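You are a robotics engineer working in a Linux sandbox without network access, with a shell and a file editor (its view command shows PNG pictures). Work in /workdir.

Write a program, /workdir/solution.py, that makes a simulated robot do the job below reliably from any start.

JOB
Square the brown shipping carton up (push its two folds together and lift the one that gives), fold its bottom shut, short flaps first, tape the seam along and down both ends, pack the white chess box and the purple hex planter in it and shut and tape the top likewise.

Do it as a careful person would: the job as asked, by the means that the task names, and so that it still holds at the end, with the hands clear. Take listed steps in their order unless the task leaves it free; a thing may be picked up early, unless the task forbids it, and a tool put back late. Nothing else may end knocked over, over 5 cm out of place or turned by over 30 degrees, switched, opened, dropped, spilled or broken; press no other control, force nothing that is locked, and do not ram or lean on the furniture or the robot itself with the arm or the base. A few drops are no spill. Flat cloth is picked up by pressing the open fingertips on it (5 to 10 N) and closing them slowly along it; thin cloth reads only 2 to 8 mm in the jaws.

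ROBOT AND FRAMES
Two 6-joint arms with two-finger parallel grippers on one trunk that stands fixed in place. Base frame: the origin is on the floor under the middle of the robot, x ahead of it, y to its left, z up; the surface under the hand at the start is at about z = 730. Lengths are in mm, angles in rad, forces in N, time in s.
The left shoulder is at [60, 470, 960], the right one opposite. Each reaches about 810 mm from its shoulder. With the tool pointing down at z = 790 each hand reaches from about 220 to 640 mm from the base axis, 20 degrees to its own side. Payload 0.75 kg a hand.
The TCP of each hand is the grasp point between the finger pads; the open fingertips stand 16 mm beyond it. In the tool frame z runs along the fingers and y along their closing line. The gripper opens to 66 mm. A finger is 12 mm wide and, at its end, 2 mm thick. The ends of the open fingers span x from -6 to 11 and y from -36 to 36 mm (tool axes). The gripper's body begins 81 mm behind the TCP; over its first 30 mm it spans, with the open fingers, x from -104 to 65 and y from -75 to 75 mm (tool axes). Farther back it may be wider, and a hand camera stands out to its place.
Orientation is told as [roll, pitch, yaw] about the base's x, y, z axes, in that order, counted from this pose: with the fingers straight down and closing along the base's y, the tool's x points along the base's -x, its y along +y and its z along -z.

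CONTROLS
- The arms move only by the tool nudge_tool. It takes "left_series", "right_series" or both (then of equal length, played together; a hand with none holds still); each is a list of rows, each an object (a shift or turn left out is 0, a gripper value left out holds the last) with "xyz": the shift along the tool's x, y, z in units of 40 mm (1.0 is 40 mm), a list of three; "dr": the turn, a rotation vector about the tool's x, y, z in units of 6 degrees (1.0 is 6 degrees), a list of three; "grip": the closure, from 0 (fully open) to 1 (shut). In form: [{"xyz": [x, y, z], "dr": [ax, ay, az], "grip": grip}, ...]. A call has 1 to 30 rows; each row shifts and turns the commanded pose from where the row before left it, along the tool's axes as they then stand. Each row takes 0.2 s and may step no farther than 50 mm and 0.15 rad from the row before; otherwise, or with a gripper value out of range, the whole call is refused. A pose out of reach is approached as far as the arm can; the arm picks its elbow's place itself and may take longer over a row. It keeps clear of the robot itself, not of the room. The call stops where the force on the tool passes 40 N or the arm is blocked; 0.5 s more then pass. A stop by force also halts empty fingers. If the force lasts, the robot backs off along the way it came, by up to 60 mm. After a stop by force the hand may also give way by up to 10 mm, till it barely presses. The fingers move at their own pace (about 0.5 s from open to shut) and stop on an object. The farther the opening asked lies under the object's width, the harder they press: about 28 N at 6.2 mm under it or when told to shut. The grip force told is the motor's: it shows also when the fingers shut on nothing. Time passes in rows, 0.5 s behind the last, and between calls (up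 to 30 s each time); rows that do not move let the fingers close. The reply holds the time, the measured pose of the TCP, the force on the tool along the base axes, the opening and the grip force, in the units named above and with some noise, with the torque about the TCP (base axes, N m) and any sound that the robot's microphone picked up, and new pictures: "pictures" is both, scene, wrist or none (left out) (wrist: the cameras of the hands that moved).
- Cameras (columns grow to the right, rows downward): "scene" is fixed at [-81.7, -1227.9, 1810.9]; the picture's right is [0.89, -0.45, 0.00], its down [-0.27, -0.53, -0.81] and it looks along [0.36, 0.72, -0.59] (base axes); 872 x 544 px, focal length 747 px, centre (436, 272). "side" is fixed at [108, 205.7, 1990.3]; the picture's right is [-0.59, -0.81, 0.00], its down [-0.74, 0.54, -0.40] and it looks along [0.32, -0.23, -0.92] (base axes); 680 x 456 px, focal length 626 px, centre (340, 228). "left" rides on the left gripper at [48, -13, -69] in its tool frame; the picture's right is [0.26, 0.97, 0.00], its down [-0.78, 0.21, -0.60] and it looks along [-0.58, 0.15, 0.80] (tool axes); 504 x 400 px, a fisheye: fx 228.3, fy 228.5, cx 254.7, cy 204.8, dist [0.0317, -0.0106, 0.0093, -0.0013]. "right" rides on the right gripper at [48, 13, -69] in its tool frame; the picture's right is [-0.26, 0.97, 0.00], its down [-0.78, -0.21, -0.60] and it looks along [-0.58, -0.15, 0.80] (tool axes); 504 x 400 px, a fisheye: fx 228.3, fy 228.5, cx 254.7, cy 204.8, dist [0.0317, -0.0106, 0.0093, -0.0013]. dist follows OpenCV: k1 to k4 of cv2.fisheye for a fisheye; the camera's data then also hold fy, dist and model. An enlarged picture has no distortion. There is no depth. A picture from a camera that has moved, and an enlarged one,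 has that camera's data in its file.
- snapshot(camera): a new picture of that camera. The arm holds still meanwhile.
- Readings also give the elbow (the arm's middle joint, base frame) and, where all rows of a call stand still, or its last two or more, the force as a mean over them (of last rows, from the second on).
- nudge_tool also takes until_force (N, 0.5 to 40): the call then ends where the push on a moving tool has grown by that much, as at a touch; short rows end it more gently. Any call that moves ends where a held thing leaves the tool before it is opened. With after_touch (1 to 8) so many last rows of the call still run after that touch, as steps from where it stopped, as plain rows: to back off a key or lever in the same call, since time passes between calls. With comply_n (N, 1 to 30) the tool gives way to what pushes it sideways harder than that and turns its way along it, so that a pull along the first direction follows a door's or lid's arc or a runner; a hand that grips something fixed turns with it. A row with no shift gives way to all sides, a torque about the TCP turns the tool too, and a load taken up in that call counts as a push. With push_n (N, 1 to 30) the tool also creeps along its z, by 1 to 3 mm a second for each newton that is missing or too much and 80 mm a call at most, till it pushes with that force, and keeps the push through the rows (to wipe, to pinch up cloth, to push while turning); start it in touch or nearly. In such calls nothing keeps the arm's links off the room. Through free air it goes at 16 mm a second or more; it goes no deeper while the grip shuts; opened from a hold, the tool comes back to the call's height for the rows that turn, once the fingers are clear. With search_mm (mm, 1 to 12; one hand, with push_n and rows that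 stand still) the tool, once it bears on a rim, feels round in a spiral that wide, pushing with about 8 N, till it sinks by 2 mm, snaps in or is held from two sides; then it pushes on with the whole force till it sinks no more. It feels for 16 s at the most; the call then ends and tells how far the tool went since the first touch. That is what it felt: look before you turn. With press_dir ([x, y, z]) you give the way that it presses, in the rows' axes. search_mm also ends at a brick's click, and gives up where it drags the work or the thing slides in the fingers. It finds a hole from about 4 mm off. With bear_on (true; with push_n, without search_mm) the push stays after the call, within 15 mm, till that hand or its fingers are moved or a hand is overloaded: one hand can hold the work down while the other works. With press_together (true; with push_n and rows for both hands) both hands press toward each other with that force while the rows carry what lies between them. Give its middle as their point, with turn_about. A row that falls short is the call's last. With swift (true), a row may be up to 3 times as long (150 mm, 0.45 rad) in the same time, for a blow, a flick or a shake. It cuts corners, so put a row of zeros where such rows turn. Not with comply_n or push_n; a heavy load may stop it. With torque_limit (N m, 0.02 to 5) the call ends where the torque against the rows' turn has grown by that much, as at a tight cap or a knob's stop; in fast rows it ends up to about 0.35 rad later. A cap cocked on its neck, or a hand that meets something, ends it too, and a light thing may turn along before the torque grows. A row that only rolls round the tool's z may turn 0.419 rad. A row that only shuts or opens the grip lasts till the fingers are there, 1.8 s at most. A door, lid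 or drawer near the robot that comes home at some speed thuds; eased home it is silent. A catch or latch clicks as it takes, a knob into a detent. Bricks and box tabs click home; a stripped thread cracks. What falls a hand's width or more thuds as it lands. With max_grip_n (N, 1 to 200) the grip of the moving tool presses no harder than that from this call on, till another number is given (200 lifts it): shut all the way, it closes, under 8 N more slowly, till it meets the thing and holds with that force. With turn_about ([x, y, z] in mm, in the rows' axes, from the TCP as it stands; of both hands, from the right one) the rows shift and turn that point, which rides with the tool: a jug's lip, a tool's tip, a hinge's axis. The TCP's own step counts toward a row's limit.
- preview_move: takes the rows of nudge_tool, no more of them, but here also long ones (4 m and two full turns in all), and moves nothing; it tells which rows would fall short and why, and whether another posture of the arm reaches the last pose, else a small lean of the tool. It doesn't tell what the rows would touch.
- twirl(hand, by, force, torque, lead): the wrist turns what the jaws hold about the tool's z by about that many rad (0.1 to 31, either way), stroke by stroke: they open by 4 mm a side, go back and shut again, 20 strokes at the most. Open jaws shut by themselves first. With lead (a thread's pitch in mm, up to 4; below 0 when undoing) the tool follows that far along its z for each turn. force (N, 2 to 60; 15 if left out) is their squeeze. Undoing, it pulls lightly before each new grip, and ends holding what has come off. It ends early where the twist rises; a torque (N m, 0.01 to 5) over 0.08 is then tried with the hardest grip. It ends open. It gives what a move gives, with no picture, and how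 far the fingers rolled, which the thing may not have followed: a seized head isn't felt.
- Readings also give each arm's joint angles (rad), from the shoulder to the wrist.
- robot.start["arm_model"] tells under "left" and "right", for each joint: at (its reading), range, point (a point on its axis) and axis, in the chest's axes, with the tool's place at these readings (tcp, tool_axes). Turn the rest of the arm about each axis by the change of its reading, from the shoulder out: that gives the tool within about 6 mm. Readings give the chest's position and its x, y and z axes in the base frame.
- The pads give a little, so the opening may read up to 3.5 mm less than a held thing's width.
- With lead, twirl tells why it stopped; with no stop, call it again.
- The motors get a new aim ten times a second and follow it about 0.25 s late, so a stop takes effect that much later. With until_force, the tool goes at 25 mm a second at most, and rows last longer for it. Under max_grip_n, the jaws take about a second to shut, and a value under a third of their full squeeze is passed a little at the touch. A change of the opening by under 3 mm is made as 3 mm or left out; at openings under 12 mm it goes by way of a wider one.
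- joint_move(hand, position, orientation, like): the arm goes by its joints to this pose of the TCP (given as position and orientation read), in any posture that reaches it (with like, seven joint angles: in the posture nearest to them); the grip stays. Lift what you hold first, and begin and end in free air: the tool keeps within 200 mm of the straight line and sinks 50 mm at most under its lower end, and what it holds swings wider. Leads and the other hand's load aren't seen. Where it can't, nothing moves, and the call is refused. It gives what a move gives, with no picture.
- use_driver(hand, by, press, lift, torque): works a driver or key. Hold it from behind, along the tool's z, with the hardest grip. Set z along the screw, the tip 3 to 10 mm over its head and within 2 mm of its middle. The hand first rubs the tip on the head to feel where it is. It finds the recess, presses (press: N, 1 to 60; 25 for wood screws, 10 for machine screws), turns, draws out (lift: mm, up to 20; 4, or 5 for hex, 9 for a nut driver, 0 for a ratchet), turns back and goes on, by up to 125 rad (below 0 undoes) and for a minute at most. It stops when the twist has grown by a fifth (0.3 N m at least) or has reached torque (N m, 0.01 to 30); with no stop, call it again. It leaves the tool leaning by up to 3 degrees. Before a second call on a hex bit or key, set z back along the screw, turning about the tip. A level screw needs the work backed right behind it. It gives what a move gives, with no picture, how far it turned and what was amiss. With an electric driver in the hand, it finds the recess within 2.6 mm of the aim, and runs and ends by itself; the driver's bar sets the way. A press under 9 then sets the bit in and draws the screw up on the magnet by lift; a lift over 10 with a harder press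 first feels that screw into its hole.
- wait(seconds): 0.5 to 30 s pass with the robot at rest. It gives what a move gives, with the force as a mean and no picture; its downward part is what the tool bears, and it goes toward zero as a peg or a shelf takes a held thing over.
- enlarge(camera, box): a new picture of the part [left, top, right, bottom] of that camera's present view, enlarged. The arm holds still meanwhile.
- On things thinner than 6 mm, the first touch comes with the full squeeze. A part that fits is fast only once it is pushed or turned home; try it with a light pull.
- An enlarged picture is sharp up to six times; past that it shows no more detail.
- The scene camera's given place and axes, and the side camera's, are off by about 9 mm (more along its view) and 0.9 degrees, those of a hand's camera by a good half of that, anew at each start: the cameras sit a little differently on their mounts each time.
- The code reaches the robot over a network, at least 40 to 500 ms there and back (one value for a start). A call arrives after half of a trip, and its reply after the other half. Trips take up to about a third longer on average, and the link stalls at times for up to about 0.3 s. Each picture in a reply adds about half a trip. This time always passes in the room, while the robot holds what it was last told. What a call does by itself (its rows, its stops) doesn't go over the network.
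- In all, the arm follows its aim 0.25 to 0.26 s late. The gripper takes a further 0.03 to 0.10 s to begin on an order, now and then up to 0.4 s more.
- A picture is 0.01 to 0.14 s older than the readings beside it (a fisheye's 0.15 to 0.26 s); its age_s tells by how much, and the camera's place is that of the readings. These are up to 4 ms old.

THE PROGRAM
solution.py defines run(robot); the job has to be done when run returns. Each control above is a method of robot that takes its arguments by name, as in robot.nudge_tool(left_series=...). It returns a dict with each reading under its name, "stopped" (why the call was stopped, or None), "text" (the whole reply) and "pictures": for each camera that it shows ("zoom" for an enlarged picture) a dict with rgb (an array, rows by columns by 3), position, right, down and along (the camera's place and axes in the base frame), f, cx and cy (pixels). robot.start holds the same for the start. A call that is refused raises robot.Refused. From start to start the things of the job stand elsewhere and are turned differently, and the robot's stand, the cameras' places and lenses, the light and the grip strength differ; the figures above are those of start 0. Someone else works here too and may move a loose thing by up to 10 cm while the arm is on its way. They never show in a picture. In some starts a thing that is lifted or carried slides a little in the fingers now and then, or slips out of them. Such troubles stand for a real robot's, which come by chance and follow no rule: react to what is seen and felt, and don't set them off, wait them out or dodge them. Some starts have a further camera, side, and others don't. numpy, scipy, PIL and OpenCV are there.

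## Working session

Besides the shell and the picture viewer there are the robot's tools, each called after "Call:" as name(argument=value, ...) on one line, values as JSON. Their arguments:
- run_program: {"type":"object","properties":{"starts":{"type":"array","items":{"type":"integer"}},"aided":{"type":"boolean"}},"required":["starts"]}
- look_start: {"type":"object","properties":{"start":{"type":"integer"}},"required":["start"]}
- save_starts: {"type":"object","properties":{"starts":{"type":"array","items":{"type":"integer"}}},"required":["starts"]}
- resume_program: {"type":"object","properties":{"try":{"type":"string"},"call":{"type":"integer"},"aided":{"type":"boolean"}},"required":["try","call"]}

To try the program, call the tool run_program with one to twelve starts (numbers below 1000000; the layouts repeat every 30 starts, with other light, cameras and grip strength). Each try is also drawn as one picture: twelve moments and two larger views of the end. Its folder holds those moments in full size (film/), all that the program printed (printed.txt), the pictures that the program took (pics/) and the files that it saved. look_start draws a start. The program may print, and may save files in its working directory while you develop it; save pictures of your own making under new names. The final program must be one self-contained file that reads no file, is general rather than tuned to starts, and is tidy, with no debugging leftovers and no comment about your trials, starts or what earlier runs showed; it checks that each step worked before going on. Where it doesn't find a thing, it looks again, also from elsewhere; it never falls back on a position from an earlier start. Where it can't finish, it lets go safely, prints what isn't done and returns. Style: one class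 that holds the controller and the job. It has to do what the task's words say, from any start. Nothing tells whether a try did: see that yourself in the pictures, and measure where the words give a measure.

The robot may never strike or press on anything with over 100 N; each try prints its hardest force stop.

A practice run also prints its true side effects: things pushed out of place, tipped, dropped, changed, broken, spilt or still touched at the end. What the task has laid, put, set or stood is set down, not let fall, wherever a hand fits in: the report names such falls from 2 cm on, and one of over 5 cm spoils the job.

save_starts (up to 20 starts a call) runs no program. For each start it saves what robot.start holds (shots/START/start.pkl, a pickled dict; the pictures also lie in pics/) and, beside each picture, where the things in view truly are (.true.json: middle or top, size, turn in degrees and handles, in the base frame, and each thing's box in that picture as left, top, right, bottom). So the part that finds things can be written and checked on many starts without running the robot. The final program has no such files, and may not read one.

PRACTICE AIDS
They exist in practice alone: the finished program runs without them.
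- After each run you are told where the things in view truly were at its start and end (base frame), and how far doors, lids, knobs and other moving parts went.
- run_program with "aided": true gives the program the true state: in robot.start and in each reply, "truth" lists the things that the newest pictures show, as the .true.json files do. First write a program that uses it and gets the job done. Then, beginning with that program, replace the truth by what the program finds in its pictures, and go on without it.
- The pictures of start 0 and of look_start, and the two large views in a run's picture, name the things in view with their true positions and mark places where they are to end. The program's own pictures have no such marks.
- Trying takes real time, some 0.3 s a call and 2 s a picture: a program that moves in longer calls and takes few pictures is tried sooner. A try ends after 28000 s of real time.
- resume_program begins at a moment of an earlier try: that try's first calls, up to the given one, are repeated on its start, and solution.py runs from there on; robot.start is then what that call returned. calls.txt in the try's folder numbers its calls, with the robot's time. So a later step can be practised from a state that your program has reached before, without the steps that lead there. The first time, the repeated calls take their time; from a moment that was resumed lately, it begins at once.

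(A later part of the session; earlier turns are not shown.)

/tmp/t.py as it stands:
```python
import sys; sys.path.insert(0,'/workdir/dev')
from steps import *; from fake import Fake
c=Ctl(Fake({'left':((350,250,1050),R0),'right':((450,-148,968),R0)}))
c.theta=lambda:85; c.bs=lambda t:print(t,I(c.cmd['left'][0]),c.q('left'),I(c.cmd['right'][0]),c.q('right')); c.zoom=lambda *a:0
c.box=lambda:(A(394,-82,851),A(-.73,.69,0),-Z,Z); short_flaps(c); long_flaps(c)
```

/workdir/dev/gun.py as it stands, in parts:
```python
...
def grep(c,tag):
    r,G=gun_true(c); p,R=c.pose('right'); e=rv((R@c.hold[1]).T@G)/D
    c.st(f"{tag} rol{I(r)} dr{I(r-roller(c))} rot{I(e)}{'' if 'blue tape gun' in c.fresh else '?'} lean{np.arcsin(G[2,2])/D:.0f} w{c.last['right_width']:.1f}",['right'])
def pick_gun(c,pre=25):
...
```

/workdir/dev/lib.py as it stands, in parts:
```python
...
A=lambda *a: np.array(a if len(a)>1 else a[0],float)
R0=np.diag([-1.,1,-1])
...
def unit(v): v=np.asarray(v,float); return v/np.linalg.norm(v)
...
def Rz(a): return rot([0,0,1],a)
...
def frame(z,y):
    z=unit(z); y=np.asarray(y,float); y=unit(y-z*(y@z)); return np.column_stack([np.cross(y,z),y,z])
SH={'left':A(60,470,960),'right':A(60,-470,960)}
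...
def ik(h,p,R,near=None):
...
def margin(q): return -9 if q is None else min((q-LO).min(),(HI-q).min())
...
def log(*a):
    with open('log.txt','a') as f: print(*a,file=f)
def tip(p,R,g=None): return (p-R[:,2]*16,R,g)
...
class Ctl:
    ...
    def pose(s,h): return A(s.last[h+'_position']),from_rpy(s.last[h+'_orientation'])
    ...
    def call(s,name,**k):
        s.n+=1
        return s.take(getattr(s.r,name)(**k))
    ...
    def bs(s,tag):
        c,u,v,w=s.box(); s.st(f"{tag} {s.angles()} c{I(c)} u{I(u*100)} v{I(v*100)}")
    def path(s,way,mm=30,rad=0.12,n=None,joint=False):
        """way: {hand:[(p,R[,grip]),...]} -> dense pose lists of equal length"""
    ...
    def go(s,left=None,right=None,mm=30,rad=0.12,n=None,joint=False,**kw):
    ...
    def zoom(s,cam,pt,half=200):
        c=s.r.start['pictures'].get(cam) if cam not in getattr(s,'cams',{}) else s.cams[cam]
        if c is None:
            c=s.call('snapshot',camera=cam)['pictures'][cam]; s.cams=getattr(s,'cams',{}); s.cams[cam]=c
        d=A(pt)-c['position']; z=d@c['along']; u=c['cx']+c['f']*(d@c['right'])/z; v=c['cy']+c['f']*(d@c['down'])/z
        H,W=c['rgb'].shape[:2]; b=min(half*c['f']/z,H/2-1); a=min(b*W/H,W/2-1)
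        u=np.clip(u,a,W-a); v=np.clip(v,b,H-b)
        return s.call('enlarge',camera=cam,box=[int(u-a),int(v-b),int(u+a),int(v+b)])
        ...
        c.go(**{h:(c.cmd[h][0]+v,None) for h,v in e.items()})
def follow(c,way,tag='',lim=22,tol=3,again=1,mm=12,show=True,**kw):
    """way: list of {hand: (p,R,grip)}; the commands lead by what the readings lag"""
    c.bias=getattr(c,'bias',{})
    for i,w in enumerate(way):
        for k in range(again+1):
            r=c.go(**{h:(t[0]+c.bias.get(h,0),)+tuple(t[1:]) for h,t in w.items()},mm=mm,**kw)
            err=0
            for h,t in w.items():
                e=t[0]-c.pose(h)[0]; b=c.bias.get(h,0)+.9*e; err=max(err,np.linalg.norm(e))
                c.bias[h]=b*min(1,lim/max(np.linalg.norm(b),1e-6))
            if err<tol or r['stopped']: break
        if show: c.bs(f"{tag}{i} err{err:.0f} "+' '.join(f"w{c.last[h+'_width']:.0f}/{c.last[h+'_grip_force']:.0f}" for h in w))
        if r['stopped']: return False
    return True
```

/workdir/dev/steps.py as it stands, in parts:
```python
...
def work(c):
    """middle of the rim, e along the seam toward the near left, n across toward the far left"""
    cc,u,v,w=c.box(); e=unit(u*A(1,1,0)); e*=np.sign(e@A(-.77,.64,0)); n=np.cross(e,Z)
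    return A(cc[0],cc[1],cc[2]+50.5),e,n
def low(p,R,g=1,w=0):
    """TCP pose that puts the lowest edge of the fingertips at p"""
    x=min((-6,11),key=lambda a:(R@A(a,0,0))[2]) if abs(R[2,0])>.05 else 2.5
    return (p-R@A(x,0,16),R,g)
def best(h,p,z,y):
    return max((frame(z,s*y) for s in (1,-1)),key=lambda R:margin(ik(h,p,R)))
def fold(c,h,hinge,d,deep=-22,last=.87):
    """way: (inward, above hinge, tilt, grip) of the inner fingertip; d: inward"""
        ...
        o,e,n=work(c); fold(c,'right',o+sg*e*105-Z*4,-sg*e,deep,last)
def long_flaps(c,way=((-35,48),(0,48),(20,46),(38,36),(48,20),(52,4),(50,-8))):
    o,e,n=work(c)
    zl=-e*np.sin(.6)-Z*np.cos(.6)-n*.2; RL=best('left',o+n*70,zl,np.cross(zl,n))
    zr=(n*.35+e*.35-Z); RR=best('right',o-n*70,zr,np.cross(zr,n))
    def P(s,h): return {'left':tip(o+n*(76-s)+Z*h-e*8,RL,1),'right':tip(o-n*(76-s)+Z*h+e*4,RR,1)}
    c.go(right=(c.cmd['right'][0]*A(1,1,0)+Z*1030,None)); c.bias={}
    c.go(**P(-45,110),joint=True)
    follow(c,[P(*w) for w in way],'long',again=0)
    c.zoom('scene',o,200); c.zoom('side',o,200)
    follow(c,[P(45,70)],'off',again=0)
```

Call:
resume_program(try="027_start2", call=47, aided=true)

```text
start 2: the program ran to its end; ended at 146 s after 45 calls; force stops 0; side effects: none; picture: runs/032_start2/film.png
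truly, at the start (base frame, mm): brown shipping carton middle [385.0, -88.0, 732.0], turned -100.0 degrees; white chess box middle [536.0, 98.0, 749.0], turned -46.0 degrees; brown shipping carton inside top [341.0, -80.0, 803.0], turned -100.0 degrees; purple hex planter middle [477.0, 228.0, 751.0], turned -63.0 degrees; brown shipping carton back wall middle [361.0, -225.0, 741.0], turned to 178.0 degrees (shut 90.0, open 0.0); brown shipping carton back bottom flap middle [276.0, -211.0, 741.0], turned to 0.0 degrees (shut 90.0, open 0.0); brown shipping carton back top flap middle [447.0, -240.0, 741.0], turned to 0.0 degrees (shut 90.0, open 0.0); brown shipping carton right bottom flap middle [274.0, -246.0, 734.0], turned to -0.0 degrees (shut 90.0, open 0.0); brown shipping carton left wall middle [391.0, -53.0, 738.0], turned to 2.0 degrees (shut 90.0, open 0.0); brown shipping carton front bottom flap middle [300.0, -73.0, 732.0], turned to 0.0 degrees (shut 90.0, open 0.0); brown shipping carton front top flap middle [470.0, -102.0, 732.0], turned to 0.0 degrees (shut 90.0, open 0.0); brown shipping carton left bottom flap middle [310.0, -39.0, 738.0], turned to 0.0 degrees (shut 90.0, open 0.0); brown shipping carton left top flap middle [472.0, -67.0, 738.0], turned to 0.0 degrees (shut 90.0, open 0.0); carton leaflet middle [779.0, -173.0, 863.0], turned -94.0 degrees
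truly, at the end (base frame, mm): brown shipping carton middle [375.0, -76.0, 851.0], turned 154.0 degrees; white chess box middle [541.0, 104.0, 749.0], turned -41.0 degrees; brown shipping carton inside top [343.0, -140.0, 896.0], turned 154.0 degrees; purple hex planter middle [477.0, 228.0, 751.0], turned -63.0 degrees; brown shipping carton front bottom flap middle [372.0, -81.0, 937.0], turned to 9.8 degrees (shut 90.0, open 0.0); brown shipping carton back bottom flap middle [317.0, -177.0, 926.0], turned to 49.0 degrees (shut 90.0, open 0.0); brown shipping carton left bottom flap middle [404.0, -169.0, 898.0], turned to 90.7 degrees (shut 90.0, open 0.0); brown shipping carton right bottom flap middle [275.0, -108.0, 898.0], turned to 90.0 degrees (shut 90.0, open 0.0); brown shipping carton back wall middle [305.0, -201.0, 851.0], turned to 92.8 degrees (shut 90.0, open 0.0); brown shipping carton left wall middle [436.0, -186.0, 851.0], turned to 87.2 degrees (shut 90.0, open 0.0); brown shipping carton right wall middle [244.0, -91.0, 851.0], turned to 87.2 degrees (shut 90.0, open 0.0); brown shipping carton front top flap middle [375.0, -75.0, 765.0], turned to -1.5 degrees (shut 90.0, open 0.0); brown shipping carton left top flap middle [435.0, -186.0, 769.0], turned to 1.2 degrees (shut 90.0, open 0.0); brown shipping carton right top flap middle [244.0, -91.0, 769.0], turned to 0.0 degrees (shut 90.0, open 0.0); brown shipping carton back top flap middle [305.0, -201.0, 765.0], turned to 1.5 degrees (shut 90.0, open 0.0); carton leaflet middle [779.0, -173.0, 863.0], turned -94.0 degrees
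truly, parts that move: brown shipping carton back wall turns from 90 (shut) to 0 (open) degrees: 178 at the start, 90.9 to 178 on the way, 92.8 at the end; brown shipping carton back bottom flap turns from 90 (shut) to 0 (open) degrees: 0 at the start, -1.7 to 90.4 on the way, 49 at the end; brown shipping carton back top flap turns from 90 (shut) to 0 (open) degrees: 0 at the start, -1.4 to 4.7 on the way, 1.5 at the end; brown shipping carton right bottom flap turns from 90 (shut) to 0 (open) degrees: -0 at the start, -0 to 165.2 on the way, 90 at the end; brown shipping carton left wall turns from 90 (shut) to 0 (open) degrees: 2 at the start, 2 to 89.1 on the way, 87.2 at the end; brown shipping carton front bottom flap turns from 90 (shut) to 0 (open) degrees: 0 at the start, 0 to 24.9 on the way, 9.8 at the end; brown shipping carton front top flap turns from 90 (shut) to 0 (open) degrees: 0 at the start, -2 to 4.2 on the way, -1.5 at the end; brown shipping carton left bottom flap turns from 90 (shut) to 0 (open) degrees: 0 at the start, 0 to 172 on the way, 90.7 at the end
```

```bash
cd /workdir; tools/lg | sed '/fold\|free/s/|l p[^|]*//; s/v(0,0,-100)//'; tools/mont.py L zoom -c 2 -w 640
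```

```text
/workdir/runs/032_start2
[51 87.2] fold0 err17 w66/0 w82 B[0 -0 0 1] T[1 0 1 0] c(394,-82,851) u(-73,69,0)  |r p(272,36,1015) e(-2,4,17) F(1,1,4)
[52 88.8] fold1 err3 w66/0 w82 B[0 -0 0 1] T[1 0 1 0] c(394,-82,851) u(-73,69,0)  |r p(290,19,988) e(-1,5,17) F(1,2,4)
[53 90.0] fold2 err12 w64/0 w82 B[0 8 0 1] T[1 0 2 -1] c(395,-81,851) u(-73,69,0)  |r p(297,11,987) e(-7,12,24) F(5,7,10)
[54 91.4] fold3 err6 w65/0 w84 B[0 34 0 -1] T[1 0 4 -1] c(398,-80,851) u(-72,69,0)  |r p(320,-10,976) e(-7,11,25) F(0,2,8)
[55 92.7] fold4 err3 w65/0 w86 B[0 55 0 -2] T[1 0 2 -1] c(400,-82,851) u(-72,70,0)  |r p(334,-23,955) e(-3,9,22) F(-3,-2,6)
[56 94.1] fold5 err9 w65/0 w87 B[0 85 0 -2] T[1 0 1 1] c(399,-86,851) u(-71,71,0)  |r p(340,-27,927) e(4,5,17) F(1,0,5)
[57 95.5] fold6 err4 w66/0 w87 B[0 105 0 -2] T[1 0 0 2] c(389,-83,851) u(-72,70,0)  |r p(328,-18,908) e(6,3,17) F(-6,-11,3)
[58 96.7] fold7 err1 w66/0 w87 B[0 127 0 -2] T[1 0 0 2] c(384,-81,851) u(-72,69,0)  |r p(318,-9,892) e(7,3,17) F(-5,-11,3)
[59 98.2] fold8 err3 w38/4 w87 B[0 127 0 -2] T[1 0 0 2] c(374,-72,851) u(-72,69,0)  |r p(318,-10,890) e(5,4,15) F(-1,-3,4)
[60 99.7] fold9 err4 w18/6 w87 B[0 150 0 -2] T[1 0 0 1] c(380,-76,851) u(-74,67,0)  |r p(314,-8,890) e(2,5,14) F(-4,-8,1)
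[61 100.7] fold10 err5 w10/7 w86 B[0 165 0 -2] T[1 0 0 1] c(383,-77,851) u(-75,66,0)  |r p(314,-9,890) e(-3,6,13) F(-7,-12,0)
[63 103.5] free w87 B[0 109 0 -2] T[1 0 1 1] c(380,-74,851) u(-75,66,0)  |r p(318,-12,993) e(2,3,1) F(-2,-2,-5)
[66 109.1] fold0 err12 w66/0 w87 B[0 109 0 -2] T[1 0 1 1] c(380,-74,851) u(-75,66,0)  |r p(502,-178,1009) e(-1,5,10) F(5,6,3)
[67 110.5] fold1 err16 w64/0 w87 B[4 109 0 -2] T[1 0 1 1] c(380,-74,851) u(-75,66,0)  |r p(494,-174,999) e(6,1,23) F(6,7,12)
[68 111.9] fold2 err7 w65/0 w87 B[38 109 0 -2] T[1 0 1 0] c(380,-73,851) u(-75,66,0)  |r p(471,-150,982) e(2,7,24) F(1,3,9)
[69 113.2] fold3 err7 w65/0 w88 B[53 88 0 -1] T[1 0 1 1] c(378,-73,851) u(-75,66,0)  |r p(460,-145,969) e(7,1,20) F(4,1,6)
[70 114.6] fold4 err5 w64/0 w87 B[64 87 0 -1] T[1 0 1 1] c(367,-63,851) u(-75,67,0)  |r p(446,-134,954) e(9,-3,21) F(-1,-4,6)
[71 116.0] fold5 err3 w65/0 w87 B[94 87 0 -1] T[1 0 2 -1] c(361,-50,851) u(-75,66,0)  |r p(443,-126,929) e(9,1,19) F(0,0,7)
[72 117.5] fold6 err7 w66/0 w87 B[114 87 0 -1] T[1 0 4 -1] c(362,-49,851) u(-75,66,0)  |r p(447,-131,908) e(5,6,19) F(-2,-3,5)
[73 118.7] fold7 err9 w66/0 w87 B[134 87 0 -1] T[1 0 4 -1] c(364,-50,854) u(-75,66,2) v(-2,2,-100) |r p(453,-137,893) e(-1,12,21) F(-4,-2,7)
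[74 120.2] fold8 err4 w36/1 w89 B[131 87 0 -1] T[1 0 1 -1] c(412,-51,852) u(-42,91,1) v(0,1,-100) |r p(455,-139,891) e(-3,14,18) F(-6,-3,5)
[75 121.2] fold9 err3 w18/2 w88 B[155 87 0 -1] T[1 0 1 -0] c(396,-59,852) u(-57,82,1) v(-1,1,-100) |r p(458,-144,890) e(-3,12,15) F(-7,-3,3)
[76 122.7] fold10 err7 w6/17 w87 B[172 87 0 -1] T[1 0 0 0] c(372,-77,851) u(-77,63,0)  |r p(458,-145,889) e(1,7,13) F(-10,-8,0)
[78 125.5] free w87 B[94 87 0 -1] T[1 0 0 0] c(377,-83,851) u(-75,66,0)  |r p(455,-147,989) e(-2,5,-3) F(-2,0,-5)
[81 133.8] long0 err15 w0/18 w0/20 w87 B[94 87 0 -1] T[1 0 0 0] c(377,-83,851) u(-75,66,0)  |l p(455,4,972) e(3,1,10) F(1,-1,3) |r p(305,-168,979) e(3,3,15) F(1,0,5)
[82 135.4] long1 err7 w0/19 w0/20 w87 B[94 87 1 1] T[1 0 0 0] c(376,-86,851) u(-76,65,0)  |l p(430,-20,962) e(4,4,7) F(-2,4,3) |r p(321,-149,960) e(-1,-1,9) F(-6,-6,-2)
[83 136.8] long2 err22 w0/18 w0/19 w88 B[91 87 12 13] T[1 0 1 0] c(392,-82,851) u(-81,58,0)  |l p(432,-24,958) e(20,18,5) F(-6,16,0) |r p(337,-132,960) e(-2,-2,7) F(-10,-12,-1)
[84 138.2] long3 err30 w0/18 w0/19 w88 B[91 88 19 39] T[1 0 -0 2] c(390,-88,851) u(-79,62,0)  |l p(429,-36,954) e(41,30,8) F(-1,18,2) a4 |r p(348,-119,950) e(-4,-4,5) F(-11,-14,-1)
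[85 139.4] long4 err28 w0/19 w0/20 w89 B[91 88 24 64] T[1 0 -1 3] c(378,-100,851) u(-73,68,0)  |l p(420,-51,950) e(40,21,19) F(8,6,9) a4 |r p(355,-107,940) e(-5,-2,9) F(-11,-13,2)
[86 140.6] long5 err37 w0/18 w0/19 w89 B[91 89 25 79] T[1 0 -1 3] c(378,-101,851) u(-73,68,0)  |l p(424,-48,935) e(48,24,24) F(7,10,12) a5 |r p(360,-103,925) e(-4,1,14) F(-7,-10,6)
[87 141.8] long6 err33 w0/19 w0/20 w87 B[91 90 19 90] T[1 0 -2 5] c(372,-108,851) u(-77,64,0)  |l p(423,-48,921) e(45,22,23) F(9,5,11) a5 |r p(360,-102,913) e(-2,6,18) F(-1,-2,9)
[92 145.9] off0 err32 w0/18 w0/20 w87 B[91 90 10 49] T[1 0 -2 2] c(340,-139,851) u(-90,44,0)  |l p(380,-66,961) e(-1,0,-15) F(0,-2,-5) |r p(352,-114,969) e(-5,3,1) F(0,1,-5)
/workdir/runs/032_start2 2 (1280, 429)
```

View /workdir/view/a.png

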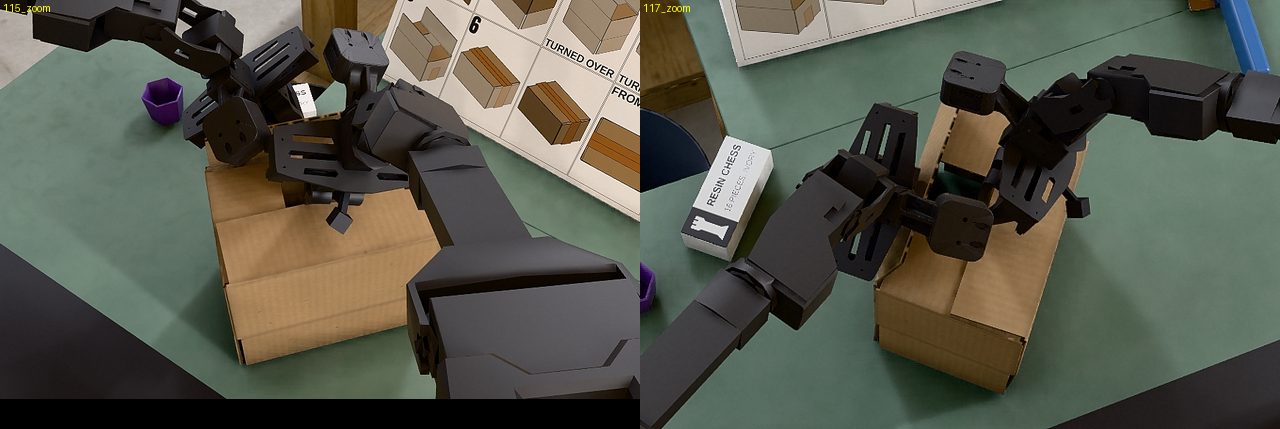

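```bash
cd /workdir
python3 - <<'E'
s=open('dev/lib.py').read()
a=s.index('def follow(')
s=s[:a]+'''def limit(h,p,b,lim):
    r=unit((p-SH[h])*A(1,1,0)); M=np.array([r,np.cross(Z,r),Z]); lim=A(lim)
    return M.T@np.clip(M@b,-lim,lim)
def follow(c,way,tag='',lim=(18,55,28),tol=3,again=1,mm=12,show=True,**kw):
    """way: list of {hand: (p,R,grip)}; the commands lead by what the readings lag"""
    c.bias=getattr(c,'bias',{})
    for i,w in enumerate(way):
        for k in range(again+1):
            r=c.go(**{h:(t[0]+c.bias.get(h,0),)+tuple(t[1:]) for h,t in w.items()},mm=mm,**kw)
            err=0
            for h,t in w.items():
                e=t[0]-c.pose(h)[0]; err=max(err,np.linalg.norm(e))
                c.bias[h]=limit(h,t[0],c.bias.get(h,0)+.9*e,lim)
            if err<tol or r['stopped']: break
        if show: c.bs(f"{tag}{i} err{err:.0f} "+' '.join(f"w{c.last[h+'_width']:.0f}/{c.last[h+'_grip_force']:.0f}" for h in w))
        if r['stopped']: return False
    return True
'''
open('dev/lib.py','w').write(s)
s=open('dev/steps.py').read()
a=s.index('def long_flaps(')
s=s[:a]+'''def long_flaps(c,way=((-35,52),(0,52),(14,50),(28,46),(42,36),(50,20),(52,4))):
    o,e,n=work(c)
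    zl=-e*np.sin(.6)-Z*np.cos(.6)-n*.35; RL=frame(zl,n*np.sign(n@Y))
    zr=(n*.4+e*.2-Z); RR=best('right',o-n*70,zr,np.cross(zr,n))
    RL=best('left',o+n*70,zl,np.cross(zl,n))
    def P(s,h): return {'left':tip(o+n*(76-s)+Z*h,RL,1),'right':tip(o-n*(76-s)+Z*h,RR,1)}
    c.go(right=(c.cmd['right'][0]*A(1,1,0)+Z*1030,None)); c.bias={}
    c.go(**P(-45,110),joint=True)
    follow(c,[P(*w) for w in way],'long',again=2,tol=7)
    c.zoom('side',o,200)
    c.bias={h:b*.3 for h,b in c.bias.items()}
    follow(c,[P(48,30),P(30,75)],'off',again=0)
    c.go(right=(A(400,-330,1050),None))
def hold(c):
    o,e,n=work(c); z=-e*np.sin(.6)-Z*np.cos(.6); R=best('left',o,z,n); c.bias={}
    P=lambda h,g=.1:{'left':low(o+Z*h,R,g)}
    c.go(left=(c.cmd['left'][0]+Z*30,None)); c.go(**P(100),joint=True)
    follow(c,[P(62)],'hold',again=2); follow(c,[P(h) for h in (40,25,12,4,0)],'hold',again=1,tol=5,lim=(18,20,32))
'''
open('dev/steps.py','w').write(s)
E
cat > solution.py <<'E'
import sys; sys.path.insert(0,'/workdir/dev')
from steps import *
from gun import *
def run(robot):
    c=Ctl(robot); c.call('snapshot',camera='side'); long_flaps(c); hold(c)
    c.call('snapshot',camera='left'); c.zoom('scene',work(c)[0],200)
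    p,R=pick_gun(c)
    c.go(right=(c.cmd['right'][0]+Z*100,None),mm=12,pictures='both'); grep(c,'lifted')
    c.go(right=(A(500,-480,1080),None),mm=25,pictures='both'); grep(c,'high'); c.bs('held')
E
sed -i 's/short_flaps(c); long_flaps(c)/long_flaps(c); hold(c)/' /tmp/t.py; python3 /tmp/t.py | tail -12; rm -f log.txt
```

```text
long3 err0 w0/0 w0/0 (424,-37,960) [ 0.86  0.59  1.19  0.4   0.78 -1.77] (359,-123,962) [ 0.77  0.15  1.78  0.26  0.86 -0.14]
long4 err0 w0/0 w0/0 (415,-48,950) [ 0.89  0.6   1.2   0.39  0.75 -1.75] (369,-113,952) [ 0.77  0.2   1.74  0.27  0.85 -0.14]
long5 err0 w0/0 w0/0 (409,-53,934) [ 0.9   0.62  1.22  0.4   0.71 -1.75] (374,-107,936) [ 0.78  0.24  1.73  0.27  0.81 -0.15]
long6 err0 w0/0 w0/0 (408,-55,918) [ 0.91  0.64  1.24  0.41  0.67 -1.77] (376,-106,920) [ 0.78  0.27  1.75  0.29  0.77 -0.17]
off0 err0 w0/0 w0/0 (411,-52,944) [ 0.9   0.61  1.2   0.39  0.73 -1.74] (373,-109,946) [ 0.77  0.23  1.72  0.27  0.84 -0.14]
off1 err0 w0/0 w0/0 (423,-39,989) [ 0.86  0.57  1.12  0.37  0.86 -1.73] (361,-122,991) [ 0.77  0.12  1.7   0.24  0.95 -0.11]
hold0 err0 w0/0 (394,-82,983) [ 1.08  0.69  0.9  -0.22  0.99  0.39] (400,-330,1050) [ 0.19 -0.12  1.8   0.39  1.28 -0.66]
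hold0 err0 w0/0 (394,-82,961) [ 1.08  0.7   0.96 -0.23  0.92  0.41] (400,-330,1050) [ 0.19 -0.12  1.8   0.39  1.28 -0.66]
hold1 err0 w0/0 (394,-82,946) [ 1.08  0.7   1.   -0.24  0.88  0.42] (400,-330,1050) [ 0.19 -0.12  1.8   0.39  1.28 -0.66]
hold2 err0 w0/0 (394,-82,933) [ 1.08  0.71  1.03 -0.24  0.84  0.44] (400,-330,1050) [ 0.19 -0.12  1.8   0.39  1.28 -0.66]
hold3 err0 w0/0 (394,-82,925) [ 1.08  0.72  1.04 -0.25  0.82  0.44] (400,-330,1050) [ 0.19 -0.12  1.8   0.39  1.28 -0.66]
hold4 err0 w0/0 (394,-82,921) [ 1.08  0.72  1.05 -0.25  0.81  0.45] (400,-330,1050) [ 0.19 -0.12  1.8   0.39  1.28 -0.66]
```

Call:
resume_program(try="032_start2", call=78, aided=true)

```text
start 2: the program crashed; ended at 157 s after 23 calls; force stops 0; side effects: none; picture: runs/033_start2/film.png
truly, at the start (base frame, mm): brown shipping carton middle [385.0, -88.0, 732.0], turned -100.0 degrees; white chess box middle [536.0, 98.0, 749.0], turned -46.0 degrees; brown shipping carton inside top [341.0, -80.0, 803.0], turned -100.0 degrees; purple hex planter middle [477.0, 228.0, 751.0], turned -63.0 degrees; brown shipping carton back wall middle [361.0, -225.0, 741.0], turned to 178.0 degrees (shut 90.0, open 0.0); brown shipping carton back bottom flap middle [276.0, -211.0, 741.0], turned to 0.0 degrees (shut 90.0, open 0.0); brown shipping carton back top flap middle [447.0, -240.0, 741.0], turned to 0.0 degrees (shut 90.0, open 0.0); brown shipping carton right bottom flap middle [274.0, -246.0, 734.0], turned to -0.0 degrees (shut 90.0, open 0.0); brown shipping carton left wall middle [391.0, -53.0, 738.0], turned to 2.0 degrees (shut 90.0, open 0.0); brown shipping carton front bottom flap middle [300.0, -73.0, 732.0], turned to 0.0 degrees (shut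 90.0, open 0.0); brown shipping carton front top flap middle [470.0, -102.0, 732.0], turned to 0.0 degrees (shut 90.0, open 0.0); brown shipping carton left bottom flap middle [310.0, -39.0, 738.0], turned to 0.0 degrees (shut 90.0, open 0.0); brown shipping carton left top flap middle [472.0, -67.0, 738.0], turned to 0.0 degrees (shut 90.0, open 0.0); carton leaflet middle [779.0, -173.0, 863.0], turned -94.0 degrees
truly, at the end (base frame, mm): brown shipping carton middle [375.0, -79.0, 851.0], turned 145.0 degrees; white chess box middle [541.0, 104.0, 749.0], turned -41.0 degrees; brown shipping carton inside top [334.0, -138.0, 896.0], turned 145.0 degrees; purple hex planter middle [477.0, 228.0, 751.0], turned -63.0 degrees; brown shipping carton front bottom flap middle [375.0, -79.0, 938.0], turned to 0.8 degrees (shut 90.0, open 0.0); brown shipping carton left bottom flap middle [390.0, -176.0, 898.0], turned to 90.7 degrees (shut 90.0, open 0.0); brown shipping carton right bottom flap middle [272.0, -96.0, 899.0], turned to 88.4 degrees (shut 90.0, open 0.0); brown shipping carton back bottom flap middle [293.0, -184.0, 936.0], turned to 16.8 degrees (shut 90.0, open 0.0); brown shipping carton left wall middle [418.0, -198.0, 851.0], turned to 87.2 degrees (shut 90.0, open 0.0); brown shipping carton right wall middle [244.0, -74.0, 851.0], turned to 87.2 degrees (shut 90.0, open 0.0); brown shipping carton front top flap middle [376.0, -79.0, 765.0], turned to -0.7 degrees (shut 90.0, open 0.0); brown shipping carton back wall middle [287.0, -192.0, 851.0], turned to 92.8 degrees (shut 90.0, open 0.0); brown shipping carton left top flap middle [418.0, -197.0, 769.0], turned to 1.2 degrees (shut 90.0, open 0.0); brown shipping carton right top flap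 middle [244.0, -74.0, 769.0], turned to 0.0 degrees (shut 90.0, open 0.0); brown shipping carton back top flap middle [288.0, -192.0, 765.0], turned to 1.8 degrees (shut 90.0, open 0.0); blue tape gun middle [618.0, -498.0, 759.0], turned -11.0 degrees
truly, parts that move: brown shipping carton back wall turns from 90 (shut) to 0 (open) degrees: 178 at the start, 91.3 to 178 on the way, 92.8 at the end; brown shipping carton back bottom flap turns from 90 (shut) to 0 (open) degrees: 0 at the start, -1.7 to 44.2 on the way, 16.8 at the end; brown shipping carton back top flap turns from 90 (shut) to 0 (open) degrees: 0 at the start, -1.4 to 2 on the way, 1.8 at the end; brown shipping carton right bottom flap turns from 90 (shut) to 0 (open) degrees: -0 at the start, -0 to 165.2 on the way, 88.4 at the end; brown shipping carton left wall turns from 90 (shut) to 0 (open) degrees: 2 at the start, 2 to 88.7 on the way, 87.2 at the end; brown shipping carton front bottom flap turns from 90 (shut) to 0 (open) degrees: 0 at the start, 0 to 12.4 on the way, 0.8 at the end; brown shipping carton front top flap turns from 90 (shut) to 0 (open) degrees: 0 at the start, -0.8 to 4.2 on the way, -0.7 at the end; brown shipping carton left bottom flap turns from 90 (shut) to 0 (open) degrees: 0 at the start, 0 to 172 on the way, 90.7 at the end
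Traceback (most recent call last):
  File "solution.py", line 5, in run
    c=Ctl(robot); c.call('snapshot',camera='side'); long_flaps(c); hold(c)
                                                                   ~~~~^^^
  File "/workdir/dev/steps.py", line 127, in hold
    c.go(left=(c.cmd['left'][0]+Z*30,None)); c.go(**P(100),joint=True)
                                             ~~~~^^^^^^^^^^^^^^^^^^^^^
  File "/workdir/dev/lib.py", line 135, in go
    P=s.path(way,mm,rad,n,joint); N=len(next(iter(P.values())))
  File "/workdir/dev/lib.py", line 111, in path
    if margin(b)<0.01: raise RuntimeError(f'{h} cannot reach {I(tg[h][0])} z{I(tg[h][1][:,2]*100)} q={b}')
                       ^^^^^^^^^^^^^^^^^^^^^^^^^^^^^^^^^^^^^^^^^^^^^^^^^^^^^^^^^^^^^^^^^^^^^^^^^^^^^^^^^^^
RuntimeError: left cannot reach (331,-136,1021) z(46,-33,-83) q=None
```

```bash
cd /workdir; tools/lg | sed '/hold/s/|r p[^|]*//; s/v(0,0,-100)//'; tools/mont.py L '' -c 3 -w 440
```

```text
/workdir/runs/033_start2
[83 135.5] long0 err2 w0/18 w0/20 w87 B[94 87 0 -1] T[1 0 0 0] c(377,-83,851) u(-75,66,0)  |l p(448,11,966) e(3,2,5) F(3,-2,4) |r p(304,-173,970) e(5,-1,14) F(0,0,4)
[85 138.0] long1 err2 w0/18 w0/19 w87 B[94 87 0 -0] T[1 0 0 0] c(377,-83,851) u(-75,66,0)  |l p(426,-16,966) e(3,6,-1) F(-8,12,-2) |r p(325,-148,967) e(2,-5,8) F(-5,-7,-3)
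[88 141.5] long2 err9 w0/18 w0/19 w88 B[91 87 10 13] T[1 0 0 0] c(380,-83,851) u(-75,66,0)  |l p(424,-25,965) e(31,20,0) F(11,-1,3) a3 |r p(334,-135,966) e(-3,-4,8) F(-10,-11,-1)
[91 144.7] long3 err36 w0/18 w0/19 w87 B[91 88 1 17] T[1 0 -1 2] c(331,-135,851) u(-82,58,0)  |l p(376,-56,957) e(0,-1,-2) F(1,-2,-1) |r p(349,-122,968) e(2,1,14) F(0,0,3)
[92 145.8] long4 err5 w0/18 w0/20 w87 B[91 88 1 17] T[1 0 -1 2] c(331,-135,851) u(-82,58,0)  |l p(392,-48,951) e(-2,1,-2) F(-9,10,-1) |r p(354,-117,952) e(2,-1,13) F(-4,-2,2)
[93 147.1] long5 err5 w0/18 w0/19 w87 B[91 88 1 17] T[1 0 -1 2] c(331,-135,851) u(-82,58,0)  |l p(395,-52,935) e(3,4,-1) F(-8,10,0) |r p(360,-111,935) e(3,-2,12) F(-6,-6,0)
[95 149.3] long6 err5 w0/18 w0/20 w87 B[91 88 1 17] T[1 0 -1 2] c(331,-135,851) u(-82,58,0)  |l p(389,-56,913) e(2,0,1) F(3,-5,2) |r p(361,-108,918) e(8,1,13) F(4,4,2)
[98 151.8] off0 err19 w0/18 w0/20 w87 B[91 88 1 17] T[1 0 -1 2] c(331,-136,851) u(-82,58,0)  |l p(389,-52,926) e(-3,1,-18) F(0,0,-5) |r p(355,-112,945) e(0,-1,2) F(1,0,-6)
[99 153.8] off1 err3 w0/18 w0/19 w87 B[91 88 1 17] T[1 0 -1 2] c(331,-136,851) u(-82,58,0)  |l p(406,-41,987) e(-1,-1,-19) F(0,-1,-6) |r p(344,-124,989) e(-1,-1,0) F(0,0,-6)
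/workdir/runs/033_start2 3 (1320, 295)
```

View /workdir/view/a.png

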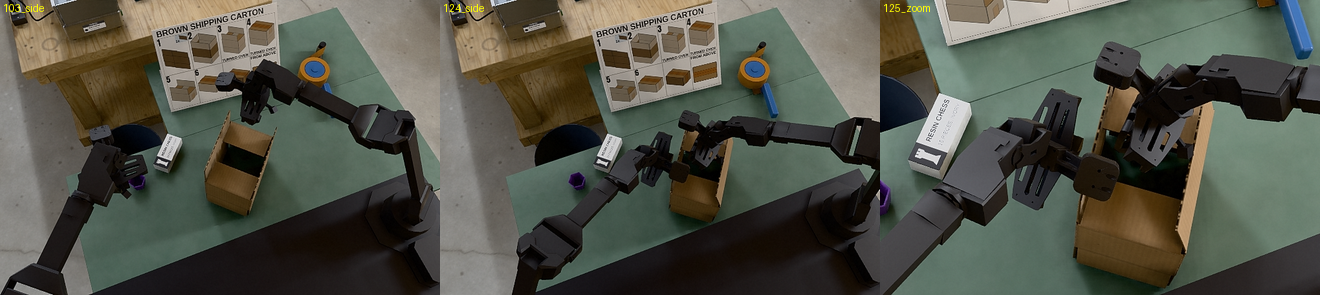

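```bash
cd /workdir
python3 - <<'E'
s=open('dev/steps.py').read()
a=s.index('def long_flaps('); b=s.index('def hold(')
s=s[:a]+'''def fold_long(c,h,hinge,d):
    def P(s,hh,t,g,sg,ga):
        k=Rz(ga*D)@d; z=-k*np.sin(t*D)-Z*np.cos(t*D); y=k*np.cos(t*D)-Z*np.sin(t*D)
        return {h:tip(hinge+d*s+Z*hh-y*33*(1-g),frame(z,sg*y),g)}
    way=[(-48,66,46,0),(-28,53,46,0),(-8,47,46,0),(14,38,45,0),(30,24,35,0),(43,11,25,0),(48,2,18,0)]
    sg,ga=max(((sg,ga) for sg in (1,-1) for ga in (0,-15,15,-30,30,-40,40)),key=lambda a:min(.15,min(margin(ik(h,*P(*w,*a)[h][:2])) for w in way))-abs(a[1])*1e-4)
    log('oblique',ga); p,R,g=P(*way[0],sg,ga)[h]; c.bias={}
    c.go(**{h:(c.cmd[h][0]*A(1,1,0)+Z*max(c.cmd[h][0][2],p[2]+10),None)})
    c.go(**{h:(p+Z*22,R,g)},joint=True)
    follow(c,[P(*way[0],sg,ga)],'fold',again=1)
    follow(c,[P(*w,sg,ga) for w in way[1:]],'fold',again=0)
    follow(c,[P(*w,sg,ga) for w in ((44,30,18,0),(30,75,18,0))],'off',again=0)
def long_flaps(c):
    for sg in (-1,1):
        o,e,n=work(c); fold_long(c,'right',o+sg*n*70,-sg*n)
    c.go(right=(c.cmd['right'][0]+Z*30,None)); c.go(right=(A(400,-330,1050),R0),joint=True)
'''+s[b:]
s=s.replace("o,e,n=work(c); z=-e*np.sin(.6)-Z*np.cos(.6); R=best('left',o,z,n); c.bias={}","o,e,n=work(c); z=-e*np.sin(.65)-Z*np.cos(.65); R=best('left',o,z,n); c.bias={}; o=o+e*15")
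s=s.replace("P=lambda h,g=.1:","P=lambda h,g=0:").replace("c.go(left=(c.cmd['left'][0]+Z*30,None)); c.go(**P(100),joint=True)","c.go(**P(90),joint=True)")
open('dev/steps.py','w').write(s)
E
sed -i 's/A(394,-82,851),A(-.73,.69,0)/A(377,-83,851),A(-.75,.66,0)/' /tmp/t.py;  python3 /tmp/t.py | sed 's/(350,250,1050) [^(]*//'; cat log.txt; rm -f log.txt
```

```text
fold0 err0 w0/0 (288,-173,1002) [0.71 0.49 1.27 0.45 2.06 2.2 ]
fold0 err0 w0/0 (301,-158,989) [0.72 0.57 1.17 0.45 2.07 2.21]
fold1 err0 w0/0 (314,-143,983) [0.72 0.65 1.05 0.47 2.11 2.24]
fold2 err0 w0/0 (328,-127,974) [0.73 0.75 0.9  0.47 2.13 2.27]
fold3 err0 w0/0 (333,-116,958) [0.77 0.69 0.98 0.37 1.96 2.24]
fold4 err0 w0/0 (336,-107,941) [0.81 0.62 1.1  0.27 1.76 2.23]
fold5 err0 w0/0 (336,-103,929) [0.84 0.57 1.21 0.2  1.61 2.24]
off0 err0 w0/0 (334,-106,957) [0.84 0.53 1.18 0.2  1.68 2.26]
off1 err0 w0/0 (324,-117,1002) [0.84 0.46 1.14 0.2  1.78 2.28]
fold0 err0 w0/0 (462,14,1002) [ 0.89  0.48  1.29 -0.05  0.58 -1.51]
fold0 err0 w0/0 (449,-1,989) [ 0.89  0.42  1.43 -0.06  0.49 -1.49]
fold1 err0 w0/0 (436,-16,983) [ 0.89  0.36  1.54 -0.07  0.44 -1.48]
fold2 err0 w0/0 (422,-32,974) [ 0.89  0.31  1.64 -0.07  0.4  -1.47]
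fold3 err0 w0/0 (415,-40,958) [ 0.89  0.35  1.55 -0.04  0.62 -1.51]
fold4 err0 w0/0 (410,-45,941) [ 0.89  0.43  1.44 -0.02  0.84 -1.52]
fold5 err0 w0/0 (409,-47,929) [ 0.89  0.5   1.32 -0.01  1.   -1.53]
off0 err0 w0/0 (412,-44,957) [ 0.89  0.49  1.24 -0.01  1.09 -1.53]
off1 err0 w0/0 (421,-33,1002) [ 0.88  0.54  1.02 -0.01  1.27 -1.53]
hold0 err0 w0/0 (365,-72,983) [ 1.14  0.57  1.13 -0.33  0.86  0.56] (400,-330,1050) [ 0.39  0.03  1.57 -0.    1.54  0.39]
hold0 err0 w0/0 (365,-72,961) [ 1.14  0.58  1.18 -0.35  0.8   0.58] (400,-330,1050) [ 0.39  0.03  1.57 -0.    1.54  0.39]
hold1 err0 w0/0 (365,-72,946) [ 1.14  0.6   1.21 -0.36  0.76  0.6 ] (400,-330,1050) [ 0.39  0.03  1.57 -0.    1.54  0.39]
hold2 err0 w0/0 (365,-72,933) [ 1.14  0.61  1.23 -0.38  0.73  0.62] (400,-330,1050) [ 0.39  0.03  1.57 -0.    1.54  0.39]
hold3 err0 w0/0 (365,-72,925) [ 1.14  0.62  1.25 -0.38  0.71  0.64] (400,-330,1050) [ 0.39  0.03  1.57 -0.    1.54  0.39]
hold4 err0 w0/0 (365,-72,921) [ 1.14  0.62  1.25 -0.39  0.7   0.64] (400,-330,1050) [ 0.39  0.03  1.57 -0.    1.54  0.39]
oblique -40
oblique 0
```

Call:
resume_program(try="032_start2", call=78, aided=true)

```text
start 2: the program ran to its end; ended at 208 s after 51 calls; force stops 0; side effects: order carton back bottom is still touched; order carton front bottom is still touched; order gun is still touched; picture: runs/034_start2/film.png
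truly, at the start (base frame, mm): brown shipping carton middle [385.0, -88.0, 732.0], turned -100.0 degrees; white chess box middle [536.0, 98.0, 749.0], turned -46.0 degrees; brown shipping carton inside top [341.0, -80.0, 803.0], turned -100.0 degrees; purple hex planter middle [477.0, 228.0, 751.0], turned -63.0 degrees; brown shipping carton back wall middle [361.0, -225.0, 741.0], turned to 178.0 degrees (shut 90.0, open 0.0); brown shipping carton back bottom flap middle [276.0, -211.0, 741.0], turned to 0.0 degrees (shut 90.0, open 0.0); brown shipping carton back top flap middle [447.0, -240.0, 741.0], turned to 0.0 degrees (shut 90.0, open 0.0); brown shipping carton right bottom flap middle [274.0, -246.0, 734.0], turned to -0.0 degrees (shut 90.0, open 0.0); brown shipping carton left wall middle [391.0, -53.0, 738.0], turned to 2.0 degrees (shut 90.0, open 0.0); brown shipping carton front bottom flap middle [300.0, -73.0, 732.0], turned to 0.0 degrees (shut 90.0, open 0.0); brown shipping carton front top flap middle [470.0, -102.0, 732.0], turned to 0.0 degrees (shut 90.0, open 0.0); brown shipping carton left bottom flap middle [310.0, -39.0, 738.0], turned to 0.0 degrees (shut 90.0, open 0.0); brown shipping carton left top flap middle [472.0, -67.0, 738.0], turned to 0.0 degrees (shut 90.0, open 0.0); carton leaflet middle [779.0, -173.0, 863.0], turned -94.0 degrees
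truly, at the end (base frame, mm): brown shipping carton middle [390.0, -61.0, 851.0], turned 141.0 degrees; white chess box middle [541.0, 104.0, 749.0], turned -41.0 degrees; brown shipping carton inside top [345.0, -117.0, 896.0], turned 141.0 degrees; purple hex planter middle [477.0, 228.0, 751.0], turned -63.0 degrees; brown shipping carton front bottom flap middle [370.0, -85.0, 919.0], turned to 61.2 degrees (shut 90.0, open 0.0); brown shipping carton back bottom flap middle [318.0, -141.0, 902.0], turned to 89.4 degrees (shut 90.0, open 0.0); brown shipping carton right bottom flap middle [286.0, -72.0, 898.0], turned to 89.7 degrees (shut 90.0, open 0.0); blue tape gun middle [550.0, -476.0, 1048.0], turned -9.0 degrees; brown shipping carton left bottom flap middle [399.0, -158.0, 898.0], turned to 90.5 degrees (shut 90.0, open 0.0); brown shipping carton right wall middle [259.0, -48.0, 851.0], turned to 87.5 degrees (shut 90.0, open 0.0); brown shipping carton back wall middle [296.0, -169.0, 851.0], turned to 92.5 degrees (shut 90.0, open 0.0); brown shipping carton left wall middle [426.0, -182.0, 851.0], turned to 87.5 degrees (shut 90.0, open 0.0); brown shipping carton front top flap middle [390.0, -60.0, 765.0], turned to -2.1 degrees (shut 90.0, open 0.0); brown shipping carton right top flap middle [259.0, -48.0, 769.0], turned to 0.0 degrees (shut 90.0, open 0.0); brown shipping carton back top flap middle [297.0, -167.0, 765.0], turned to 4.3 degrees (shut 90.0, open 0.0); brown shipping carton left top flap middle [425.0, -181.0, 769.0], turned to 1.2 degrees (shut 90.0, open 0.0)
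truly, parts that move: brown shipping carton back wall turns from 90 (shut) to 0 (open) degrees: 178 at the start, 90.8 to 178 on the way, 92.5 at the end; brown shipping carton back bottom flap turns from 90 (shut) to 0 (open) degrees: 0 at the start, -1.4 to 89.4 on the way, 89.4 at the end; brown shipping carton back top flap turns from 90 (shut) to 0 (open) degrees: 0 at the start, -3 to 8.2 on the way, 4.3 at the end; brown shipping carton right bottom flap turns from 90 (shut) to 0 (open) degrees: -0 at the start, -0 to 89.7 on the way, 89.7 at the end; brown shipping carton left wall turns from 90 (shut) to 0 (open) degrees: 2 at the start, 2 to 89.2 on the way, 87.5 at the end; brown shipping carton front bottom flap turns from 90 (shut) to 0 (open) degrees: 0 at the start, 0 to 84.9 on the way, 61.2 at the end; brown shipping carton front top flap turns from 90 (shut) to 0 (open) degrees: 0 at the start, -2.7 to 5.5 on the way, -2.1 at the end; brown shipping carton left bottom flap turns from 90 (shut) to 0 (open) degrees: 0 at the start, 0 to 93.9 on the way, 90.5 at the end
```

```bash
cd /workdir; tools/lg | sed '/hold/s/|r p[^|]*//; /fold\|off/s/|l p[^|]*//; s/v(0,0,-100)//'; tools/mont.py L '' -c 3 -w 440 -r 104 999
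```

```text
/workdir/runs/034_start2
oblique -40
[83 134.2] fold0 err1 w66/0 w87 B[94 87 0 -1] T[1 0 0 0] c(377,-83,851) u(-75,66,0)  |r p(290,-175,1003) e(5,-2,8) F(6,5,2)
[84 135.4] fold0 err5 w65/0 w87 B[92 87 0 1] T[1 0 0 0] c(377,-83,851) u(-75,66,0)  |r p(300,-161,994) e(3,-4,12) F(-9,-9,1)
[85 136.8] fold1 err7 w64/0 w88 B[91 87 0 14] T[1 0 6 -3] c(382,-78,851) u(-75,66,0)  |r p(315,-143,991) e(3,-3,19) F(-9,-11,8)
[86 138.2] fold2 err4 w64/0 w88 B[91 88 0 40] T[1 0 3 0] c(380,-80,851) u(-75,66,0)  |r p(330,-125,977) e(5,0,21) F(-8,-9,6) a3
[87 139.4] fold3 err7 w64/0 w88 B[91 89 0 63] T[1 0 3 0] c(380,-80,851) u(-75,66,0)  |r p(335,-114,952) e(6,2,15) F(9,8,8)
[88 140.6] fold4 err3 w65/0 w87 B[91 89 0 76] T[1 0 4 -1] c(383,-76,851) u(-75,67,0)  |r p(336,-107,939) e(5,2,13) F(8,7,6)
[89 141.8] fold5 err1 w65/0 w87 B[91 90 0 84] T[1 0 4 -1] c(385,-74,851) u(-75,66,0)  |r p(336,-104,930) e(5,2,14) F(6,6,8)
[90 143.2] off0 err12 w65/0 w87 B[91 89 0 65] T[1 0 2 1] c(383,-77,851) u(-75,67,0)  |r p(331,-110,946) e(2,-1,2) F(-1,-1,-3)
[91 145.0] off1 err4 w66/0 w87 B[91 89 0 42] T[1 0 2 1] c(386,-73,851) u(-75,67,0)  |r p(325,-118,999) e(2,-1,0) F(0,-2,-5)
oblique 0
[96 157.2] fold0 err4 w66/0 w87 B[91 89 0 42] T[1 0 2 1] c(386,-73,851) u(-75,67,0)  |r p(474,22,1006) e(5,-4,23) F(2,1,5)
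[97 158.6] fold0 err7 w64/0 w87 B[91 89 6 42] T[1 0 -0 2] c(384,-75,851) u(-74,67,0)  |r p(464,12,994) e(10,0,27) F(8,8,8) a3
[98 160.0] fold1 err9 w64/0 w87 B[91 88 17 42] T[1 0 -3 8] c(379,-81,851) u(-75,67,0)  |r p(448,-5,993) e(12,1,36) F(8,7,10) a4
[99 161.5] fold2 err6 w64/0 w88 B[91 88 50 42] T[1 0 1 4] c(382,-77,851) u(-75,67,0)  |r p(430,-25,970) e(10,-2,23) F(6,7,3)
[100 162.7] fold3 err4 w65/0 w89 B[91 87 54 42] T[1 0 0 5] c(373,-83,851) u(-74,67,0)  |r p(422,-32,958) e(7,-3,24) F(-5,-6,4)
[101 163.9] fold4 err9 w64/0 w89 B[91 87 56 42] T[1 0 0 4] c(372,-83,851) u(-74,67,0)  |r p(422,-33,949) e(10,0,31) F(-3,-6,8) a4
[102 165.1] fold5 err4 w64/0 w89 B[91 89 85 42] T[1 0 -0 5] c(372,-83,851) u(-74,67,0)  |r p(421,-36,932) e(12,1,31) F(-4,-6,7) a4
[103 166.5] off0 err16 w65/0 w89 B[91 87 65 42] T[1 0 -1 3] c(365,-88,851) u(-75,66,0)  |r p(418,-38,942) e(8,-3,13) F(-2,-4,0)
[104 168.5] off1 err5 w66/0 w89 B[91 87 42 42] T[1 0 -1 2] c(360,-92,851) u(-75,66,0)  |r p(425,-26,1003) e(4,-4,15) F(-10,-13,-4)
[109 180.4] hold0 err2 w65/0 w89 B[91 87 42 42] T[1 0 -1 2] c(360,-92,851) u(-75,66,0)  |l p(350,-81,983) e(2,1,5) F(2,-3,3) 
[111 182.7] hold0 err3 w65/0 w89 B[91 88 42 65] T[1 0 -1 3] c(353,-102,855) u(-75,66,0) v(3,4,-100) |l p(352,-81,961) e(8,0,11) F(2,-3,6) 
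[113 184.9] hold1 err3 w65/0 w89 B[91 89 42 79] T[1 0 -1 4] c(350,-106,856) u(-75,66,0) v(5,6,-100) |l p(351,-80,946) e(13,2,13) F(3,-1,8) 
[114 186.1] hold2 err1 w65/0 w88 B[90 90 42 85] T[1 0 -1 3] c(343,-112,851) u(-78,62,0)  |l p(347,-82,934) e(11,2,14) F(2,0,8) 
[116 188.1] hold3 err6 w65/0 w88 B[90 90 48 88] T[1 0 -2 4] c(343,-114,851) u(-78,63,0)  |l p(347,-84,931) e(10,-3,26) F(1,-1,14) 
[118 190.1] hold4 err8 w65/0 w88 B[90 90 60 89] T[1 0 -2 4] c(343,-115,851) u(-78,62,0)  |l p(347,-85,928) e(7,-9,39) F(0,-3,20) a4 
[127 202.1] grip rol(750,-574,757) dr(10,-5,-7) rot(-2,0,3) lean90 w23.2 |r p(564,-505,761) e(3,11,8) F(-9,0,5)
[128 204.9] lifted rol(724,-587,768) dr(-4,-13,-64) rot(3,17,-2) lean70 w21.7 |r p(554,-509,838) e(-8,7,-15) F(0,0,-11) a3
[129 208.1] high rol(671,-546,995) dr(0,4,-67) rot(4,17,1) lean70 w21.7 |r p(497,-484,1066) e(-3,-4,-14) F(1,0,-10)
[129 208.1] held w88 B[90 90 61 89] T[1 0 -2 4] c(343,-115,851) u(-78,62,0)  |l p(347,-85,928) e(7,-9,39) F(-2,1,19) a4 |r p(497,-484,1066) e(-3,-4,-14) F(1,0,-10)
/workdir/runs/034_start2 10 (1320, 1396)
```

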